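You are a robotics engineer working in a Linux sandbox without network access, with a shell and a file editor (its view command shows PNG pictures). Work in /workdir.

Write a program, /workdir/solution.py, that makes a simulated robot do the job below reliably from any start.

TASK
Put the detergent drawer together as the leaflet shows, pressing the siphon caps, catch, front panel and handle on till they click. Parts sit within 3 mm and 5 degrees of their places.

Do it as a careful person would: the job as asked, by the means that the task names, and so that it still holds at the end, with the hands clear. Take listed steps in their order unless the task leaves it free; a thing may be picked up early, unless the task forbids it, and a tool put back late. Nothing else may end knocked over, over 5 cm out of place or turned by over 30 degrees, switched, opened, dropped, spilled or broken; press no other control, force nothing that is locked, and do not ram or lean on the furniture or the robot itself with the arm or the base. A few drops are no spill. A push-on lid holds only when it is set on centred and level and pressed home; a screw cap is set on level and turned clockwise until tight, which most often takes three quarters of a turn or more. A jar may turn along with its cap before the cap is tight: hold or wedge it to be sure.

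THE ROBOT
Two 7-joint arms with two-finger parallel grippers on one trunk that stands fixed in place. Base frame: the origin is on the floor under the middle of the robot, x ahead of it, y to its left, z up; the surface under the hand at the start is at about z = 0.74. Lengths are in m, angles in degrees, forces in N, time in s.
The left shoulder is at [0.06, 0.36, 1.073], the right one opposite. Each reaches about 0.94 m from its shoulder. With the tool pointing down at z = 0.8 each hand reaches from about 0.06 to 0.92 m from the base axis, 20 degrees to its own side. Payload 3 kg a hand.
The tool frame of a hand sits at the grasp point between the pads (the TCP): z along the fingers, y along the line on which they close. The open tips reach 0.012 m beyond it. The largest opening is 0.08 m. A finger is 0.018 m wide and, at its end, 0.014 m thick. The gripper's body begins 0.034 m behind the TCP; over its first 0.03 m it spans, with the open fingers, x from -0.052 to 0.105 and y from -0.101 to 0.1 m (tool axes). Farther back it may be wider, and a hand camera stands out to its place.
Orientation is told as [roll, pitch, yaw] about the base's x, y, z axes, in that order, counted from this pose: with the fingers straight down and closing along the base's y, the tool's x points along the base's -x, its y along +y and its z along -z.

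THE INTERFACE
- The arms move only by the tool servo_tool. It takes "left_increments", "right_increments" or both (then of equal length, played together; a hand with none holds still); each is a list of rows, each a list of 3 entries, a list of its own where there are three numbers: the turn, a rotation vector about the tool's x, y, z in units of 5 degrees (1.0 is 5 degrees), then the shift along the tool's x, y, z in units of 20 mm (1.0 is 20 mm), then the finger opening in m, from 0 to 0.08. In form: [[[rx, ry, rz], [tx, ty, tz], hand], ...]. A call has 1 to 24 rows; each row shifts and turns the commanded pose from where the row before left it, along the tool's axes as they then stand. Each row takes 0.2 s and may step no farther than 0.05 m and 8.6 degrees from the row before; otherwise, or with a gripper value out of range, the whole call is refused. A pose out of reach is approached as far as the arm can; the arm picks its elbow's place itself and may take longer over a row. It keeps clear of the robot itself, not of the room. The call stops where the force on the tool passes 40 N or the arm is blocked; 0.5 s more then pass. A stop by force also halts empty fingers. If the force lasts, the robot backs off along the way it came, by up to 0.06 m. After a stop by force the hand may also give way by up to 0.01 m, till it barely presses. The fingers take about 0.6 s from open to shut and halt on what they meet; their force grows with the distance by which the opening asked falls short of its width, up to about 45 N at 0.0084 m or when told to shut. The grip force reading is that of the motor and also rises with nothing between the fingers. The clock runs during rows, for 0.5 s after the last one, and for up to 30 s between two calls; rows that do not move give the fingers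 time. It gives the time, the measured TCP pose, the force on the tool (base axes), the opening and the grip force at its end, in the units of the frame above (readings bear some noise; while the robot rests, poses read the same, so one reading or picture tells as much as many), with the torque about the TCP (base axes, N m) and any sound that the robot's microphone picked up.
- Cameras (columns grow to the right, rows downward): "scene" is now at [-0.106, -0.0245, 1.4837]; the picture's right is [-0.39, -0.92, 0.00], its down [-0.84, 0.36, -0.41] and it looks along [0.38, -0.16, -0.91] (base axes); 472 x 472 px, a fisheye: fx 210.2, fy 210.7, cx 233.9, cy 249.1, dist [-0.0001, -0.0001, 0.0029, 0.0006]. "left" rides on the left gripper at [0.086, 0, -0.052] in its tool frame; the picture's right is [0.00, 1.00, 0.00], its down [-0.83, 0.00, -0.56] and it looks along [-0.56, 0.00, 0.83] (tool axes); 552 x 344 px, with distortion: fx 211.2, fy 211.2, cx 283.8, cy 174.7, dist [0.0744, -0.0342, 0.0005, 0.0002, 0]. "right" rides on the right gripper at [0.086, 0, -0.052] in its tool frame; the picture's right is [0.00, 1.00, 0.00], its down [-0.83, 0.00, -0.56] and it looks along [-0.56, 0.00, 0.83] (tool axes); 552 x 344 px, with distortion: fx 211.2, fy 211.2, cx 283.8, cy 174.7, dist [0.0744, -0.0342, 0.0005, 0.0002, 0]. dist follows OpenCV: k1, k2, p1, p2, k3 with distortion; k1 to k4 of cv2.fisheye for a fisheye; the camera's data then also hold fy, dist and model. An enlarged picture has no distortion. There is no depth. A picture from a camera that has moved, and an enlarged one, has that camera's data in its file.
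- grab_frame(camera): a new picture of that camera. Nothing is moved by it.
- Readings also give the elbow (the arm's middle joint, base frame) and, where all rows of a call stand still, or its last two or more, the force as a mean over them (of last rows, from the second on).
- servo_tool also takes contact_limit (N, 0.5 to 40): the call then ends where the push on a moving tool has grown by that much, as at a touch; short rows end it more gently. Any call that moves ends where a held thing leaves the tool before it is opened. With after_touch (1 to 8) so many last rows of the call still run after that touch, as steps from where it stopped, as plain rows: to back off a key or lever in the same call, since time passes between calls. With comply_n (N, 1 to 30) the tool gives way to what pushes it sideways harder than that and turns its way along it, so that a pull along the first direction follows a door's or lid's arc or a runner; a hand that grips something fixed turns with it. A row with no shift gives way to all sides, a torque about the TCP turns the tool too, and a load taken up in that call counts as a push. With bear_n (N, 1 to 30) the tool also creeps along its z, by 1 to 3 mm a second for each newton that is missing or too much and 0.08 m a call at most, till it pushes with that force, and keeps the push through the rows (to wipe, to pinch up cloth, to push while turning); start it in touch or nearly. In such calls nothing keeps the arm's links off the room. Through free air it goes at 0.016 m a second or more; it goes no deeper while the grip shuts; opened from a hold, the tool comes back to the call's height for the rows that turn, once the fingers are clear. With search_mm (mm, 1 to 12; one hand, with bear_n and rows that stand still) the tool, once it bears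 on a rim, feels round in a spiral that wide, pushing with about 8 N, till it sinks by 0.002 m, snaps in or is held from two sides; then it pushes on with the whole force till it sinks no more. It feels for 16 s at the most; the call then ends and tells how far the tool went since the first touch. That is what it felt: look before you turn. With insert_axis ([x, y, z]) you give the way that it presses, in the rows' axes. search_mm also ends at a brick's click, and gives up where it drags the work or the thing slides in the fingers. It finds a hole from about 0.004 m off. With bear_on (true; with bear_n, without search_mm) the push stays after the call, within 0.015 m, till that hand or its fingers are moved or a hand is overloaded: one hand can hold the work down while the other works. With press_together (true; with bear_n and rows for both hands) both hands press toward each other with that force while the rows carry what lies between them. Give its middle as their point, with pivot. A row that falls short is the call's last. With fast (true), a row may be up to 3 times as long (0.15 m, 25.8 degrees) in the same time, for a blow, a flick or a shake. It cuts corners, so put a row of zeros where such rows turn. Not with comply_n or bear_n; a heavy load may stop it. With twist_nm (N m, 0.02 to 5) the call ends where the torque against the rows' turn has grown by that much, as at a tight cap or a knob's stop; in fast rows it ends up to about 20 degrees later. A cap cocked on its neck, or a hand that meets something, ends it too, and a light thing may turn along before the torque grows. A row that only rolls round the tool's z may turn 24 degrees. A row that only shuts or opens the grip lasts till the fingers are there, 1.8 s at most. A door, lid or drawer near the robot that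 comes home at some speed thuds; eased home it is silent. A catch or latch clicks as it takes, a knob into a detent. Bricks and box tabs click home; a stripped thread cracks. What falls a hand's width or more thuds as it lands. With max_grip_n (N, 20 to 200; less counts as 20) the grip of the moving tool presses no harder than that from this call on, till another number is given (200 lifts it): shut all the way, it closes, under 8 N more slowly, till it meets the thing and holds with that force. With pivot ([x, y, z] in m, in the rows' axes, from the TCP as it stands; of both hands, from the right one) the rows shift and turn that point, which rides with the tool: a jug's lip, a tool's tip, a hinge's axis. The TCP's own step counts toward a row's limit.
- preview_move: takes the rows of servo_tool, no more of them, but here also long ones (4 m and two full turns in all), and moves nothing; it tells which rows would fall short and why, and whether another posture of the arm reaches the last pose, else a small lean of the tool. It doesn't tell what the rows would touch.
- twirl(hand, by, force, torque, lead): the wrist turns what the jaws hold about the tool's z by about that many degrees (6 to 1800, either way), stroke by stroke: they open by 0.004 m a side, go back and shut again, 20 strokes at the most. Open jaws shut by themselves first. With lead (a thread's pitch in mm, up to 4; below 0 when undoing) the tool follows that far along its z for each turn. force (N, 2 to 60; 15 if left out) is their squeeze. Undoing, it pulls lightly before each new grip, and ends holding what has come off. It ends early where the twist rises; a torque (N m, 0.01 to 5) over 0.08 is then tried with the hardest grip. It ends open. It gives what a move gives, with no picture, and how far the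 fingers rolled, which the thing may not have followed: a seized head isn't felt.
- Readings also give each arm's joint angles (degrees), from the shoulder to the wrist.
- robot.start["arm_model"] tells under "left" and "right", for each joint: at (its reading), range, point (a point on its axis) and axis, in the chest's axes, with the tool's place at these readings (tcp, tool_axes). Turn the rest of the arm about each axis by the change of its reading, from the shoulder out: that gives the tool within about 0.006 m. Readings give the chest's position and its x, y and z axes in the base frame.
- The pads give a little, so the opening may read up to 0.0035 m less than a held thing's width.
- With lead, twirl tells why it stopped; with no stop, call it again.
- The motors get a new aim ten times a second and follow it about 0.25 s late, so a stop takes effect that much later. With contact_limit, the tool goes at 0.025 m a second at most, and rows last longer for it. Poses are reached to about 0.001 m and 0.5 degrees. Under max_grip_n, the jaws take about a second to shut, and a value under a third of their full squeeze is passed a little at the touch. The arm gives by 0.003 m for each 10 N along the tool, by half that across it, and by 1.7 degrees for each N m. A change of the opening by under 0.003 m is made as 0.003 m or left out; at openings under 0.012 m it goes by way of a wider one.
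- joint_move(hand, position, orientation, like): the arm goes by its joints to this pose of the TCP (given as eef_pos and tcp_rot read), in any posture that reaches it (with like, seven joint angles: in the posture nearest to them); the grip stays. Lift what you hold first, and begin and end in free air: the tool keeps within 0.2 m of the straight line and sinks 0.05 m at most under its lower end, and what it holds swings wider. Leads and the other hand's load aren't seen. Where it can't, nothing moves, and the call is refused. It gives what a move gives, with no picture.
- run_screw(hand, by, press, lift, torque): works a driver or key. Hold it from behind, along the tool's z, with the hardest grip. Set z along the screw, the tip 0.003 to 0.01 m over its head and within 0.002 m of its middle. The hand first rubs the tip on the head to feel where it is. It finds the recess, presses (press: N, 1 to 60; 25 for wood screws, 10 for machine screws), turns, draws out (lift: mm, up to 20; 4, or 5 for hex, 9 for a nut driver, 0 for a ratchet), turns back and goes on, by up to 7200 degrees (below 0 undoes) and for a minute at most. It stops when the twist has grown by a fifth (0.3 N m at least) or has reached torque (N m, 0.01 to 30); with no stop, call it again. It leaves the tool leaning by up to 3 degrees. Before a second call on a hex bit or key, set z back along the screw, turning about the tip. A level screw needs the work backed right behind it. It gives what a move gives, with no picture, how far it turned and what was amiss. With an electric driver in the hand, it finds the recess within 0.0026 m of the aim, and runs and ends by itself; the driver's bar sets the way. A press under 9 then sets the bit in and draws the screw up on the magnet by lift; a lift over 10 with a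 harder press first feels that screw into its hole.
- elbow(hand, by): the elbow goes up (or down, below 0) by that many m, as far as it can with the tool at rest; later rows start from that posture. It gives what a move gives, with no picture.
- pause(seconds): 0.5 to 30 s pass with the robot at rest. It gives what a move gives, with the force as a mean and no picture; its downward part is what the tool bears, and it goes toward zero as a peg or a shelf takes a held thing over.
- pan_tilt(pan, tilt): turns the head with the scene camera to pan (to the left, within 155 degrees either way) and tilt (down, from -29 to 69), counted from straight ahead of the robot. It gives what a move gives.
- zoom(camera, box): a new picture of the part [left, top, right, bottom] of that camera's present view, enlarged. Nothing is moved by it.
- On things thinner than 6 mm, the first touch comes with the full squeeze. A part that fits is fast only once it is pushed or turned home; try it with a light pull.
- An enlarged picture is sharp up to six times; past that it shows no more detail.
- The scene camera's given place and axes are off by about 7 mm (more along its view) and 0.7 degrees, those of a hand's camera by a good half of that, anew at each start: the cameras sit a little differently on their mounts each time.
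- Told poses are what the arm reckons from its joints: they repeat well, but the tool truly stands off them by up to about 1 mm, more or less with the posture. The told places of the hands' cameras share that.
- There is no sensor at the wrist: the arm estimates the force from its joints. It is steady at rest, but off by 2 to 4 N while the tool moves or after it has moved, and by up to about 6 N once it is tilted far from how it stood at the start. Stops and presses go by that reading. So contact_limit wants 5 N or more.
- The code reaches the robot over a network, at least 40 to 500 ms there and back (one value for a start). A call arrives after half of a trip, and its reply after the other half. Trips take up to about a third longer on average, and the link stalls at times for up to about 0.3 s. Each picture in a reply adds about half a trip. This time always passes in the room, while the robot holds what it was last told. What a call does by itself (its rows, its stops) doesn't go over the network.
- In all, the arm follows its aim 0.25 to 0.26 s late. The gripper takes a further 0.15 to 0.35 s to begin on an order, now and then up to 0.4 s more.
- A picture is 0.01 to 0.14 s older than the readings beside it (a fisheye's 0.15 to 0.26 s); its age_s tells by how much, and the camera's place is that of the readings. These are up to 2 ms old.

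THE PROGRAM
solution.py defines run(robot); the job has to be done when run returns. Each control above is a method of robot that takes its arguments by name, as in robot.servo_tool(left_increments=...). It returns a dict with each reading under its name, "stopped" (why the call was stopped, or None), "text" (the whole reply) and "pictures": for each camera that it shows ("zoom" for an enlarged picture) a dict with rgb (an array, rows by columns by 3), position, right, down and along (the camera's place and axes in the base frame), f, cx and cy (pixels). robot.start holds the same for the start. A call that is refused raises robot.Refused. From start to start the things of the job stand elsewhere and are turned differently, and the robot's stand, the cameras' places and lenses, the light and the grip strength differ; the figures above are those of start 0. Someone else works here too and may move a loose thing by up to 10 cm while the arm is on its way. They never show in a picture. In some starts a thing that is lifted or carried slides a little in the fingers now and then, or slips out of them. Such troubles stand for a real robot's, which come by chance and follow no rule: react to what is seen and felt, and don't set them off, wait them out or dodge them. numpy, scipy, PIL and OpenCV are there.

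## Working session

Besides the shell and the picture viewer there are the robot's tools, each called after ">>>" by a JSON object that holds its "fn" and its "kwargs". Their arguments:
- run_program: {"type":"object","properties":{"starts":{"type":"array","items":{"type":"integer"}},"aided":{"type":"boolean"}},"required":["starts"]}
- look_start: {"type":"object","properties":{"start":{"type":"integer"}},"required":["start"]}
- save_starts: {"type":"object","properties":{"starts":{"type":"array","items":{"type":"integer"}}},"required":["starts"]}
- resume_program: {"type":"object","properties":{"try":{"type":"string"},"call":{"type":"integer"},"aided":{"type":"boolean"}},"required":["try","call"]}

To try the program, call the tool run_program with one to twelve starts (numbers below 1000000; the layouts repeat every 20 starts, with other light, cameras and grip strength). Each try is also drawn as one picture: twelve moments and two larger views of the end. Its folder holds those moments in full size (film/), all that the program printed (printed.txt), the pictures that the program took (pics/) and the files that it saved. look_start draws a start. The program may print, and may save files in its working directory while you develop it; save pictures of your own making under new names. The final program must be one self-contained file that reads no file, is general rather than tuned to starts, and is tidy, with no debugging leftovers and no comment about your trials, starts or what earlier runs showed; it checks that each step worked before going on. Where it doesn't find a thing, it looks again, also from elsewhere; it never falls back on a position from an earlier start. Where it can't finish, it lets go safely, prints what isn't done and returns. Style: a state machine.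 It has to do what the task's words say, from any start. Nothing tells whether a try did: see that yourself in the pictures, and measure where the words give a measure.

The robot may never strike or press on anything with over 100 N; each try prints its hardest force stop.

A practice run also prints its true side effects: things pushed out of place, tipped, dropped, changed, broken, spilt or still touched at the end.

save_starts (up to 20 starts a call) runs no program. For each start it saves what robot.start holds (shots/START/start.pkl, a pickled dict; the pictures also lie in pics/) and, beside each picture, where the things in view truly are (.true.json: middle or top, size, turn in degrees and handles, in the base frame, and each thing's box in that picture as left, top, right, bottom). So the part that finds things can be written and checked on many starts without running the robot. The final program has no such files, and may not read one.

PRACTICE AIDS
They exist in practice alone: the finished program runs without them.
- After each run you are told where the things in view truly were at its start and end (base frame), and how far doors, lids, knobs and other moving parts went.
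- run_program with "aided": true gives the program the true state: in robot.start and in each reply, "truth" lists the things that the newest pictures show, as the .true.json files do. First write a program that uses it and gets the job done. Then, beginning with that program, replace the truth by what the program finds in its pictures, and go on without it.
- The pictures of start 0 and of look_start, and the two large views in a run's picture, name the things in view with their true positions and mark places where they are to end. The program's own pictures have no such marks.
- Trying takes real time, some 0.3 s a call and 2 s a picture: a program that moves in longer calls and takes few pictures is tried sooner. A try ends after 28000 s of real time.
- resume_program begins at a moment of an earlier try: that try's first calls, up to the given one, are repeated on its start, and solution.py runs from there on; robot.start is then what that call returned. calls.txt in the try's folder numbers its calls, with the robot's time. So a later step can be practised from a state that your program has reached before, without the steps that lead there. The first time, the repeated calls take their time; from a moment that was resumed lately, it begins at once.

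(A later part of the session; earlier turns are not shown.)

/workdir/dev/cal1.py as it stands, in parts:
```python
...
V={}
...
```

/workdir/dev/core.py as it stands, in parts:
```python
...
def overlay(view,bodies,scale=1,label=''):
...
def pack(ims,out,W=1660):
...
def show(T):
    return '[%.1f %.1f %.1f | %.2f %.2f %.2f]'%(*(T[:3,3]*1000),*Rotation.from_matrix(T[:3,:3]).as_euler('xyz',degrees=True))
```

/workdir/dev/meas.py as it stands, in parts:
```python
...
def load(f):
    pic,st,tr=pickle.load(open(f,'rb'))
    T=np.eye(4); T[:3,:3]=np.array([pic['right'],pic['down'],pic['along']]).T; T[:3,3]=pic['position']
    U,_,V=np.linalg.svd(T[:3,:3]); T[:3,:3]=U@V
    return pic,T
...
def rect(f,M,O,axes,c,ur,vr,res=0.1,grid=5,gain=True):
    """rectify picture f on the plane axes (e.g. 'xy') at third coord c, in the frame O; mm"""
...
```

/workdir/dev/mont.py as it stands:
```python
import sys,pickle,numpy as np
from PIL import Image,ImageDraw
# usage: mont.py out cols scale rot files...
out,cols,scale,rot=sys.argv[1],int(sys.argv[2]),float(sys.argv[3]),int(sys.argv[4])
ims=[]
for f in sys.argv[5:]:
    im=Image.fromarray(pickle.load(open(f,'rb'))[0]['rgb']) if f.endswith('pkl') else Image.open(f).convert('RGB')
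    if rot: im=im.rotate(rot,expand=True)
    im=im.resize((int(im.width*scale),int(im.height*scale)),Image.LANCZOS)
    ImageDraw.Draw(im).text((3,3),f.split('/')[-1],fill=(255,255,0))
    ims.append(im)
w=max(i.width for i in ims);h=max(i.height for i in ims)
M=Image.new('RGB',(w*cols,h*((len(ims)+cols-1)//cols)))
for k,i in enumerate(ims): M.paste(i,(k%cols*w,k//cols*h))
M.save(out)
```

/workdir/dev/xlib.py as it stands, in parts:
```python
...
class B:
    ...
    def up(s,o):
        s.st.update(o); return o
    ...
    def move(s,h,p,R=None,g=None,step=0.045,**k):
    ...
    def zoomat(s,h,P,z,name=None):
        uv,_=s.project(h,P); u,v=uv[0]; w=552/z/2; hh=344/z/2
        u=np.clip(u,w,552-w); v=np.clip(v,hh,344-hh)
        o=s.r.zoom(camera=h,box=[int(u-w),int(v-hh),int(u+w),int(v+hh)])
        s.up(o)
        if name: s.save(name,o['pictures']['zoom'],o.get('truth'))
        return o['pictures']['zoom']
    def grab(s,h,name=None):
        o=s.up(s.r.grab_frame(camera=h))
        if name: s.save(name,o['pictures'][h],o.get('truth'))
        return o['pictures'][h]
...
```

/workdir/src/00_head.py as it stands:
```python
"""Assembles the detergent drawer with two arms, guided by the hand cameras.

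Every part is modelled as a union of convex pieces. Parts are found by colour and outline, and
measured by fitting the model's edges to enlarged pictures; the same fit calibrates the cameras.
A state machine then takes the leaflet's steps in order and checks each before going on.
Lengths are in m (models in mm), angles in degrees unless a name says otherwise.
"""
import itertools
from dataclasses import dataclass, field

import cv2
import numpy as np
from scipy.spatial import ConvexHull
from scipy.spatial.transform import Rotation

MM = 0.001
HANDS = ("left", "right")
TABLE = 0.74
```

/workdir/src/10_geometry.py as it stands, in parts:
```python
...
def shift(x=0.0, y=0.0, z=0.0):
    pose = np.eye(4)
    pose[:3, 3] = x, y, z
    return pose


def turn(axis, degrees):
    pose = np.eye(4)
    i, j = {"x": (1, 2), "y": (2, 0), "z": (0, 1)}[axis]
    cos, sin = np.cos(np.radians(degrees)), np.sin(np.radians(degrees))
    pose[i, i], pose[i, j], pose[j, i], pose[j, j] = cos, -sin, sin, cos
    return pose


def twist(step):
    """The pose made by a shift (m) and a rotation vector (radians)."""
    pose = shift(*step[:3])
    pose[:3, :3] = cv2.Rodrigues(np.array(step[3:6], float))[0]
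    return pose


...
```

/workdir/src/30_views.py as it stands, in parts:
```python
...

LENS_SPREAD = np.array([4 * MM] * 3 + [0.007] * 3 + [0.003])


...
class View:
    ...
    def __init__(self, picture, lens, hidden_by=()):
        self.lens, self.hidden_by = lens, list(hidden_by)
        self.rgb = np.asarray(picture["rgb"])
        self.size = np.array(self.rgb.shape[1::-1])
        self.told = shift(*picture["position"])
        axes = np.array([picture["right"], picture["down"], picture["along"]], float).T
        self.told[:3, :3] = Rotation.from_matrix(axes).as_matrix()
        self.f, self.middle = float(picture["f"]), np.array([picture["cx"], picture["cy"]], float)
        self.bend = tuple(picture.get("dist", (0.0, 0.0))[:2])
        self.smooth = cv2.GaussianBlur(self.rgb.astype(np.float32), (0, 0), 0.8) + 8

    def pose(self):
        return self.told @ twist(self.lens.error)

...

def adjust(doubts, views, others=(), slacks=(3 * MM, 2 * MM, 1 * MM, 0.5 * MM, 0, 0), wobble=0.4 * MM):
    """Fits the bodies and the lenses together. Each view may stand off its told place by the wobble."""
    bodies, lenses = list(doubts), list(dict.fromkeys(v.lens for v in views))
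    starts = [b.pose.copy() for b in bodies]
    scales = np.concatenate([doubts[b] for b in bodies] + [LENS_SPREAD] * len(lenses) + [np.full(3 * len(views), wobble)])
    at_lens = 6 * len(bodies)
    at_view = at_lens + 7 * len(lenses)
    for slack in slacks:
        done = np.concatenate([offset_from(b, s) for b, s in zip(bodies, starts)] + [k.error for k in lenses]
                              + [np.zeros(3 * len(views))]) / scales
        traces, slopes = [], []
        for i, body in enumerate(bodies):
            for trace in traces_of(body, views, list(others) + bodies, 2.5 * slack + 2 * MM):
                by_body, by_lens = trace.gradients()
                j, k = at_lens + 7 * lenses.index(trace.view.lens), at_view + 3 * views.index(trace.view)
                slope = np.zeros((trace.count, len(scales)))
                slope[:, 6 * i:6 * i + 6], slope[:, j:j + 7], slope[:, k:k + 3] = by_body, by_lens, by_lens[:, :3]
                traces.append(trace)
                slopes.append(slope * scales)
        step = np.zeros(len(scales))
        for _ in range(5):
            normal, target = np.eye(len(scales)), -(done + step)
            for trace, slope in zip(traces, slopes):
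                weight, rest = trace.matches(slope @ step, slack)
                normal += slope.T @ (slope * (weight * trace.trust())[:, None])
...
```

View /tmp/a.png

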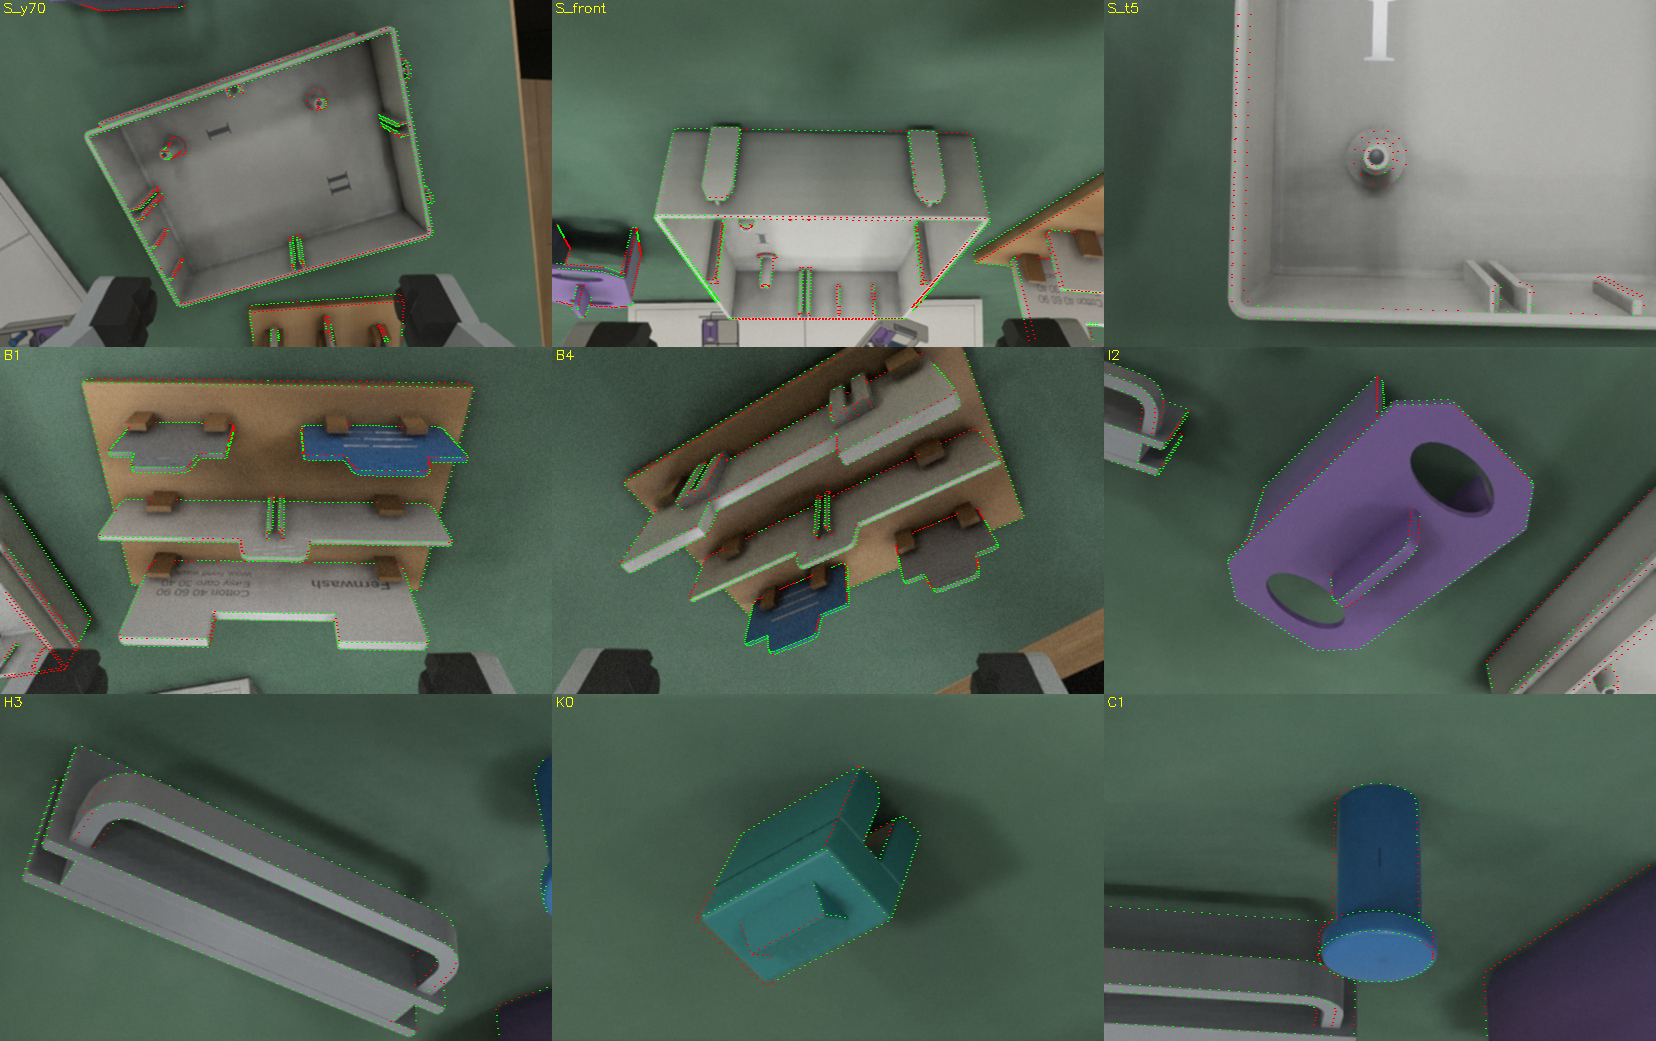

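```bash
cd /workdir && python3 - <<'EOF'
p='src/30_views.py'; s=open(p).read()
s=s.replace('''LENS_SPREAD = np.array([4 * MM] * 3 + [0.007] * 3 + [0.003])
''','''LENS_SPREAD = np.array([4 * MM] * 3 + [0.007] * 3 + [0.002])
WOBBLE = np.array([0.4 * MM] * 3 + [0.001] * 3)
''')
s=s.replace('''        self.lens, self.hidden_by = lens, list(hidden_by)
''','''        self.lens, self.hidden_by, self.wobble = lens, list(hidden_by), np.zeros(6)
''')
s=s.replace("return self.told @ twist(self.lens.error)","return self.told @ twist(self.lens.error[:6] + self.wobble)")
s=s.replace(", 0, 0), wobble=0.4 * MM):",", 0, 0)):").replace("by the wobble.","a little.")
s=s.replace("[np.full(3 * len(views), wobble)])","[WOBBLE] * len(views))")
s=s.replace("[np.zeros(3 * len(views))])","[v.wobble for v in views])")
s=s.replace("at_view + 3 * views.index","at_view + 6 * views.index").replace("slope[:, k:k + 3] = by_body, by_lens, by_lens[:, :3]","slope[:, k:k + 6] = by_body, by_lens, by_lens[:, :6]")
s+='''        for i, view in enumerate(views):
            view.wobble = view.wobble + step[at_view + 6 * i:at_view + 6 * i + 6]
'''
open(p,'w').write(s)
EOF
cat >> dev/cal1.py <<'EOF'
for n in sorted(V): print(n.ljust(8),V[n].wobble*1000, end='\n' if sorted(V).index(n)%2 else '  ')
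EOF
python3 dev/cal1.py S_t5 S_t1 S_t6 S_top H5 B4
```

```text
5.604346990585327
left [ 3.63  0.87 -1.96  7.2  -4.34 -6.53 -2.  ] [-0.01 -0.01]
right [ 0.15 -2.1   2.04 -3.33  7.29  3.99 -1.71] [-0.01 -0.02]
shell [0.0 0.2 0.0 | -0.01 0.08 0.25] (np.float64(0.5244476252510252), 19.13382) 
holder [-1.1 -0.3 -0.2 | 0.07 0.12 -0.41] (np.float64(0.6613433104070687), 7.392) 
insert [0.8 0.3 0.2 | 0.01 -0.00 0.58] (np.float64(0.5079599473348881), 5.952) 
handle [0.4 -0.1 -0.0 | -0.07 -0.03 -0.17] (np.float64(0.6501630824745431), 6.2620000000000005) 
catch [0.4 0.2 -0.0 | 0.02 -0.00 0.23] (np.float64(0.4883080205703228), 1.8803999999999998) 
cap [0.1 -0.4 -0.1 | 0.00 -0.01 -0.10] (np.float64(0.671257622763597), 1.5645) 
long divider [-1.1 0.0 0.2 | 0.27 0.11 -0.45] (np.float64(0.6239553990086617), 10.023) [-0.1 0.3 10.4 | 0.20 -0.01 -0.03]
short divider [-1.4 -0.8 0.2 | -0.05 0.03 -0.45] (np.float64(0.5382702952611751), 3.06) [57.5 -55.1 10.6 | -0.11 -0.09 -0.04]
flap [-1.2 0.4 0.3 | 0.32 0.15 -0.38] (np.float64(0.5192731342269344), 3.648) [-57.8 -54.7 10.5 | 0.25 0.03 0.03]
panel [-0.7 0.4 0.5 | 0.38 0.11 -0.45] (np.float64(0.5869184848663858), 8.514000000000001) [-0.1 55.6 10.7 | 0.31 -0.01 -0.03]
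B0       [-0.06 -0.34 -0.65 -0.31  0.49 -0.23]  B1       [ 0.24  0.34 -0.2   0.19  0.76 -0.22]
B2       [ 0.    0.53  0.32  0.02 -0.13  0.7 ]  B3       [-0.18  0.11 -0.44 -0.76  0.37  0.14]
B4       [-0.07 -0.19 -0.3  -0.6  -0.89 -0.55]  B5       [ 0.2   0.1  -0.13 -0.61  0.21  0.43]
B6       [-0.03  0.74  0.31  1.27 -0.02  0.43]  B7       [ 0.41  0.07 -0.31  0.21 -0.27 -0.36]
C0       [-0.05 -0.17 -0.04  0.17 -0.05  0.  ]  C1       [-0.49 -0.09  0.    0.27 -0.84 -0.1 ]
FPf      [ 0.02  0.21  0.11 -0.02 -0.03  0.09]  FPt      [-0.26 -0.66  0.44 -0.72 -0.35 -0.04]
H0       [-0.03  0.02  0.36  0.22 -0.33 -0.73]  H1       [-0.21 -0.01  0.15 -0.08 -0.25  0.05]
H2       [ 0.1   0.13  0.06 -0.08 -0.06 -0.14]  H3       [-0.02 -0.17  0.12  0.17 -0.22 -0.19]
H4       [-0.16 -0.17  0.23  0.37 -0.47 -0.06]  H5       [-0.15  0.01  0.11 -0.13 -0.09  0.09]
I0       [-0.05  0.16  0.72 -0.37 -0.84  0.74]  I1       [-0.22 -0.17  0.09 -0.16  0.25 -0.88]
I2       [-0.19 -0.08  0.49  0.63 -0.43 -0.62]  I3       [-0.36 -0.25  0.11 -0.12  0.24 -0.47]
I4       [-0.17 -0.21  0.52  1.09 -0.43 -0.17]  I5       [ 0.31  0.26  0.17 -0.66 -1.23  0.45]
K0       [-0.21 -0.07 -0.25  0.19 -0.44 -0.02]  K1       [-0.01  0.2  -0.09 -0.34 -0.22 -0.  ]
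K2       [-0.37  0.26 -0.28 -0.27 -0.48  0.02]  K3       [-0.02  0.45 -0.26 -0.52 -0.04 -0.  ]
K4       [-0.15  0.36 -0.28 -0.42 -0.2  -0.  ]  K5       [-0.39  0.22 -0.12 -0.29 -0.55 -0.08]
LDf      [-0.07  0.23  0.51  0.5  -0.03  0.22]  LDt      [-0.01 -0.47  0.03  0.46  0.   -0.09]
LFf      [ 0.1   0.35  0.13 -0.3   0.43  0.  ]  LFt      [-0.04 -0.44  0.1   0.32 -0.04 -0.2 ]
SDf      [-0.14 -0.04  0.02  0.06 -0.53 -0.4 ]  SDt      [-0.07 -0.52  0.05  0.43 -0.07 -0.05]
S_front  [ 0.04  0.26 -0.34 -0.71  0.69  0.14]  S_t0     [ 0.17 -0.13 -0.12  0.34  0.21  0.34]
S_t1     [ 0.01 -0.17  0.13  0.41  0.05  0.08]  S_t2     [ 0.17 -0.14  0.16  0.14  0.19 -0.11]
S_t3     [ 0.13 -0.21 -0.09  0.31  0.27  0.22]  S_t4     [ 0.51 -0.21 -0.38  0.1   0.79  0.07]
S_t5     [ 0.55 -0.36  0.11  0.41  0.59 -0.08]  S_t6     [ 0.69 -0.23 -0.41  0.25  0.97  0.08]
S_top    [ 0.41 -0.2  -0.22  0.03  2.31  0.12]  S_y-70   [-0.18  0.19 -0.48  0.46 -0.17  0.98]
S_y70    [ 0.35  0.48 -0.14 -1.47  0.92  0.34]  
```

```bash
cd /workdir
cat dev/xlib.py > solution.py; cat >> solution.py <<'EOF'
def run(robot):
    b=B(robot)
    np.set_printoptions(precision=1,suppress=True)
    def rep(tag,h='right'): print(tag,np.array(b.st[h+'_eef_pos'])*1000,b.st[h+'_tcp_rot'],b.st[h+'_contact_force'],b.st[h+'_grip_width'],b.st['t'])
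    def rows(r,**k): b.up(robot.servo_tool(right_increments=r,**k))
    b.move('right',[0.6,-0.1,0.95],[0,0,0]); rep('arrive')
    for i in range(3): b.up(robot.pause(seconds=0.5)); rep('pause')
    for i in range(4): rows([[[0,0,0],[0,0,0],0.08]]); rep('zero')
    for i in range(5): rows([[[0,0,0],[0,0.025,0],0.08]]); rep('+0.5y')
    for i in range(3): rows([[[0,0,0],[0,-0.025,0],0.08]]); rep('-0.5y')
    for i in range(4): rows([[[0,0,0.04],[0,0,0],0.08]]); rep('+0.2rz')
    for i in range(3): rows([[[0,0,0],[0,0,0.1],0.08]]*5,contact_limit=8); rep('down10')
    for i in range(3): rows([[[0,0,0],[0,0,-0.1],0.08]]*5); rep('up10')
    for i in range(4): b.move('right',[0.6,-0.1,0.95],[0,0,0]); rep('again')
    P=[0.6,-0.1,0.97]
    b.move('left',[0.6,0.15,0.93],[0,-40,-90]); rep('left moved')
    b.zoomat('left',P,2.0,'G0')
    b.move('right',[0.6,-0.1,0.95],[0,0,90]); rep('turn')
    b.zoomat('left',P,1.6,'G1'); b.zoomat('left',[0.6,-0.1,0.96],5,'G2')
    rows([[[0,0,0],[0,0,0],0.0]]); rep('shut')
    b.zoomat('left',[0.6,-0.1,0.96],6,'G3')
    b.grab('right','G4')
    print(robot.preview_move(right_increments=[[[0,0,0],[-10,0,0],0.08],[[0,0,0],[-10,0,0],0.08]]))
    o=robot.joint_move(hand='right',position=[0.55,-0.3,1.0],orientation=[0,0,0],like=[5,0,0,135,0,45,5]); print(o['text'])
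EOF
```

```text
(no output)
```

>>> {"fn": "run_program", "kwargs": {"starts": [1]}}

```text
start 1: the program ran to its end; ended at 43 s after 40 calls; force stops 0; side effects: none; picture: runs/006_start1/film.png
truly, at the start (base frame, m): drawer shell middle [0.546, -0.047, 0.765], turned -92.0 degrees; long divider middle [0.578, 0.221, 0.781], turned -15.0 degrees; short divider middle [0.51, 0.18, 0.781], turned -105.0 degrees; liquid flap middle [0.541, 0.291, 0.781], turned -105.0 degrees; softener insert middle [0.587, -0.227, 0.77], turned -108.0 degrees; siphon cap middle [0.542, -0.309, 0.756], turned -77.0 degrees; siphon cap middle [0.477, -0.235, 0.756], turned -81.0 degrees; stop catch middle [0.499, -0.39, 0.755], turned -56.0 degrees; front panel middle [0.635, 0.205, 0.788], turned -105.0 degrees; pull handle middle [0.593, -0.348, 0.754], turned -85.0 degrees; slotted holder middle [0.578, 0.221, 0.757], turned -105.0 degrees
truly, at the end (base frame, m): drawer shell middle [0.546, -0.047, 0.765], turned -92.0 degrees; long divider middle [0.578, 0.221, 0.781], turned -15.0 degrees; short divider middle [0.51, 0.18, 0.781], turned -105.0 degrees; liquid flap middle [0.541, 0.291, 0.781], turned -105.0 degrees; softener insert middle [0.587, -0.227, 0.77], turned -108.0 degrees; siphon cap middle [0.542, -0.309, 0.756], turned -77.0 degrees; siphon cap middle [0.477, -0.235, 0.756], turned -81.0 degrees; stop catch middle [0.499, -0.39, 0.755], turned -56.0 degrees; front panel middle [0.635, 0.205, 0.788], turned -105.0 degrees; pull handle middle [0.593, -0.348, 0.754], turned -85.0 degrees; slotted holder middle [0.578, 0.221, 0.757], turned -105.0 degrees; leaflet middle [0.869, -0.066, 0.873], turned -89.0 degrees
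1] [-0.5, -0.3, -1.0] 0.08 14.3
-0.5y [599.8 -98.  949.9] [0.0, 0.0, 0.0] [-0.7, -0.4, -0.9] 0.08 15.1
-0.5y [599.8 -99.4 949.8] [0.0, 0.0, -0.1] [-1.0, 0.3, -0.9] 0.08 15.9
+0.2rz [599.7 -99.3 949.8] [0.0, 0.0, 0.0] [-0.9, 0.2, -0.8] 0.08 16.7
+0.2rz [599.7 -99.3 949.8] [0.0, 0.0, -0.5] [-1.3, -0.5, 0.3] 0.08 17.5
+0.2rz [599.7 -99.3 949.8] [0.0, 0.0, -0.5] [-1.2, -0.4, 0.2] 0.08 18.3
+0.2rz [599.7 -99.3 949.8] [0.0, 0.0, -0.5] [-1.3, -0.5, 0.3] 0.08 19.1
down10 [599.7 -98.9 939.8] [0.0, 0.0, -0.5] [-1.0, -0.3, 0.2] 0.08 20.6
down10 [600.1 -99.1 930.1] [0.0, 0.0, -0.5] [-0.9, 0.3, 0.9] 0.08 22.2
down10 [600.3 -99.1 920.1] [0.0, 0.0, -0.5] [-2.2, -0.1, -0.5] 0.08 23.8
up10 [599.9 -99.2 930.6] [0.0, 0.0, -0.5] [-0.5, -0.3, -0.9] 0.08 25.4
up10 [599.8 -99.4 940.1] [0.0, 0.0, -0.5] [-0.9, 0.5, 0.2] 0.08 27.0
up10 [599.8 -99.1 950.4] [0.0, 0.0, -0.6] [-1.0, -0.2, -0.1] 0.08 28.6
again [ 599.9 -100.3  949. ] [0.0, 0.0, -0.1] [0.3, 1.3, -0.1] 0.08 29.5
again [ 599.9 -100.3  950.3] [0.0, 0.0, -0.1] [0.0, 1.5, -0.7] 0.08 30.3
again [600.  -99.3 950.2] [0.0, 0.0, 0.0] [-0.6, 1.7, -0.5] 0.08 31.1
again [ 600.  -100.3  950.3] [0.0, 0.0, -0.1] [-0.7, 1.2, -0.3] 0.08 31.9
left moved [ 600.5 -100.2  950.1] [0.0, 0.0, -0.1] [-0.7, 0.5, -0.4] 0.08 35.2
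turn [600.  -99.8 950. ] [0.0, 0.2, 90.2] [-0.6, -0.2, -0.1] 0.08 38.4
shut [600.  -99.8 949.9] [0.0, 0.2, 90.0] [-0.6, -0.3, -0.3] 0.0 40.4
{'stopped': None, 'text': 'right hand would fall short: row 2 (row 2: the arm would meet the other arm; short by 0.195 m and 0.0 degrees; no clear posture reaches the last pose from here)', 'right hand would fall short': 'row 2 (row 2: the arm would meet the other arm; short by 0.195 m and 0.0 degrees; no clear posture reaches the last pose from here)', 'pictures': {}}
t: 43.0
left_eef_pos: [0.6003, 0.1501, 0.93]
left_tcp_rot: [0.0, -40.0, -90.0]
left_contact_force: [-2.3, -0.3, -2.4]
left_ft_torque: [-0.24, -0.05, 0.19]
left_grip_width: 0.08
left_grip_force: 0.1
left_joint angles: [4.9, 15.8, 9.0, 124.0, 56.1, 45.5, -119.3]
left_elbow: [0.223, 0.3329, 1.3552]
right_eef_pos: [0.5501, -0.3005, 1.0005]
right_tcp_rot: [0.2, 0.0, -0.1]
right_contact_force: [-0.5, -0.3, -1.4]
right_ft_torque: [0.03, 0.09, 0.01]
right_grip_width: 0.0
right_grip_force: 22.4
right_joint angles: [-3.3, -4.1, 10.1, 134.5, 1.2, 49.5, 6.2]
right_elbow: [0.1192, -0.349, 1.3941]
chest position: [-0.0003, -0.0, 1.073]
chest axes: [[1.0, -0.0001, 0.0], [0.0001, 1.0, 0.0], [0.0, 0.0, 1.0]]
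head pan, tilt: [-8.7, 43.9]
```

```bash
cd /workdir; head -32 runs/006_start1/printed.txt; cat > /tmp/r.py <<'EOF'
exec(open('/workdir/dev/meas.py').read())
E,_=pickle.load(open('/workdir/dev/cal2.pkl','rb')); d='/workdir/runs/006_start1/'; M=E['left']
D=np.diag([-1.,1,-1,1])
T0=shift(0.6005,-0.1002,0.9501); T1=shift(0.6,-0.0998,0.95)@turn('z',90)
ims=[rect(d+'G0.pkl',M,T0,'xz',0,(-130,70),(-20,130),0.35,10*2),
rect(d+'G1.pkl',M,T1,'yz',0,(-110,110),(-20,130),0.35,20),
rect(d+'G3.pkl',M,T1,'yz',9,(-32,32),(-16,42),0.14,4*2),
cv2.resize(pickle.load(open(d+'G4.pkl','rb'))[0]['rgb'],None,fx=1,fy=1)]
pack(ims,'/tmp/a.png',1300)
EOF
python3 /tmp/r.py
```

```text
arrive [ 599.6 -101.3  950. ] [0.0, 0.0, -0.1] [0.5, -0.2, 0.7] 0.08 2.5
pause [ 599.5 -101.4  950. ] [0.0, 0.0, -0.1] [0.4, -0.3, 0.8] 0.08 3.6
pause [ 599.5 -101.3  949.9] [0.0, 0.0, 0.0] [0.5, -0.3, 0.8] 0.08 4.7
pause [ 599.5 -101.3  949.9] [0.0, 0.0, 0.0] [0.3, -0.3, 0.8] 0.08 5.8
zero [ 599.7 -100.2  950.2] [0.0, 0.0, 0.0] [0.1, -0.6, 0.3] 0.08 7.3
zero [ 599.8 -100.2  950.1] [0.0, 0.0, 0.0] [0.1, -0.5, 0.3] 0.08 8.1
zero [ 599.8 -100.2  950.2] [0.0, 0.0, 0.0] [0.2, -0.6, 0.2] 0.08 8.9
zero [ 599.8 -100.2  950.2] [0.0, 0.0, 0.0] [0.2, -0.7, 0.5] 0.08 9.6
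+0.5y [ 599.8 -100.2  950.2] [0.0, 0.0, 0.0] [0.0, -0.7, 0.3] 0.08 10.4
+0.5y [599.8 -99.3 949.9] [0.0, 0.0, 0.0] [-0.4, 0.4, 0.4] 0.08 11.2
+0.5y [599.9 -98.1 949.8] [0.0, 0.0, 0.0] [-0.2, 0.1, -0.3] 0.08 12.0
+0.5y [599.9 -98.2 949.9] [0.0, 0.0, 0.0] [-0.3, 0.2, -0.5] 0.08 12.8
+0.5y [600.1 -97.1 949.7] [0.0, 0.0, 0.0] [-0.5, -0.5, -0.2] 0.08 13.6
-0.5y [599.8 -98.1 949.9] [0.0, 0.0, -0.1] [-0.5, -0.3, -1.0] 0.08 14.3
-0.5y [599.8 -98.  949.9] [0.0, 0.0, 0.0] [-0.7, -0.4, -0.9] 0.08 15.1
-0.5y [599.8 -99.4 949.8] [0.0, 0.0, -0.1] [-1.0, 0.3, -0.9] 0.08 15.9
+0.2rz [599.7 -99.3 949.8] [0.0, 0.0, 0.0] [-0.9, 0.2, -0.8] 0.08 16.7
+0.2rz [599.7 -99.3 949.8] [0.0, 0.0, -0.5] [-1.3, -0.5, 0.3] 0.08 17.5
+0.2rz [599.7 -99.3 949.8] [0.0, 0.0, -0.5] [-1.2, -0.4, 0.2] 0.08 18.3
+0.2rz [599.7 -99.3 949.8] [0.0, 0.0, -0.5] [-1.3, -0.5, 0.3] 0.08 19.1
down10 [599.7 -98.9 939.8] [0.0, 0.0, -0.5] [-1.0, -0.3, 0.2] 0.08 20.6
down10 [600.1 -99.1 930.1] [0.0, 0.0, -0.5] [-0.9, 0.3, 0.9] 0.08 22.2
down10 [600.3 -99.1 920.1] [0.0, 0.0, -0.5] [-2.2, -0.1, -0.5] 0.08 23.8
up10 [599.9 -99.2 930.6] [0.0, 0.0, -0.5] [-0.5, -0.3, -0.9] 0.08 25.4
up10 [599.8 -99.4 940.1] [0.0, 0.0, -0.5] [-0.9, 0.5, 0.2] 0.08 27.0
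up10 [599.8 -99.1 950.4] [0.0, 0.0, -0.6] [-1.0, -0.2, -0.1] 0.08 28.6
again [ 599.9 -100.3  949. ] [0.0, 0.0, -0.1] [0.3, 1.3, -0.1] 0.08 29.5
again [ 599.9 -100.3  950.3] [0.0, 0.0, -0.1] [0.0, 1.5, -0.7] 0.08 30.3
again [600.  -99.3 950.2] [0.0, 0.0, 0.0] [-0.6, 1.7, -0.5] 0.08 31.1
again [ 600.  -100.3  950.3] [0.0, 0.0, -0.1] [-0.7, 1.2, -0.3] 0.08 31.9
left moved [ 600.5 -100.2  950.1] [0.0, 0.0, -0.1] [-0.7, 0.5, -0.4] 0.08 35.2
turn [600.  -99.8 950. ] [0.0, 0.2, 90.2] [-0.6, -0.2, -0.1] 0.08 38.4
```

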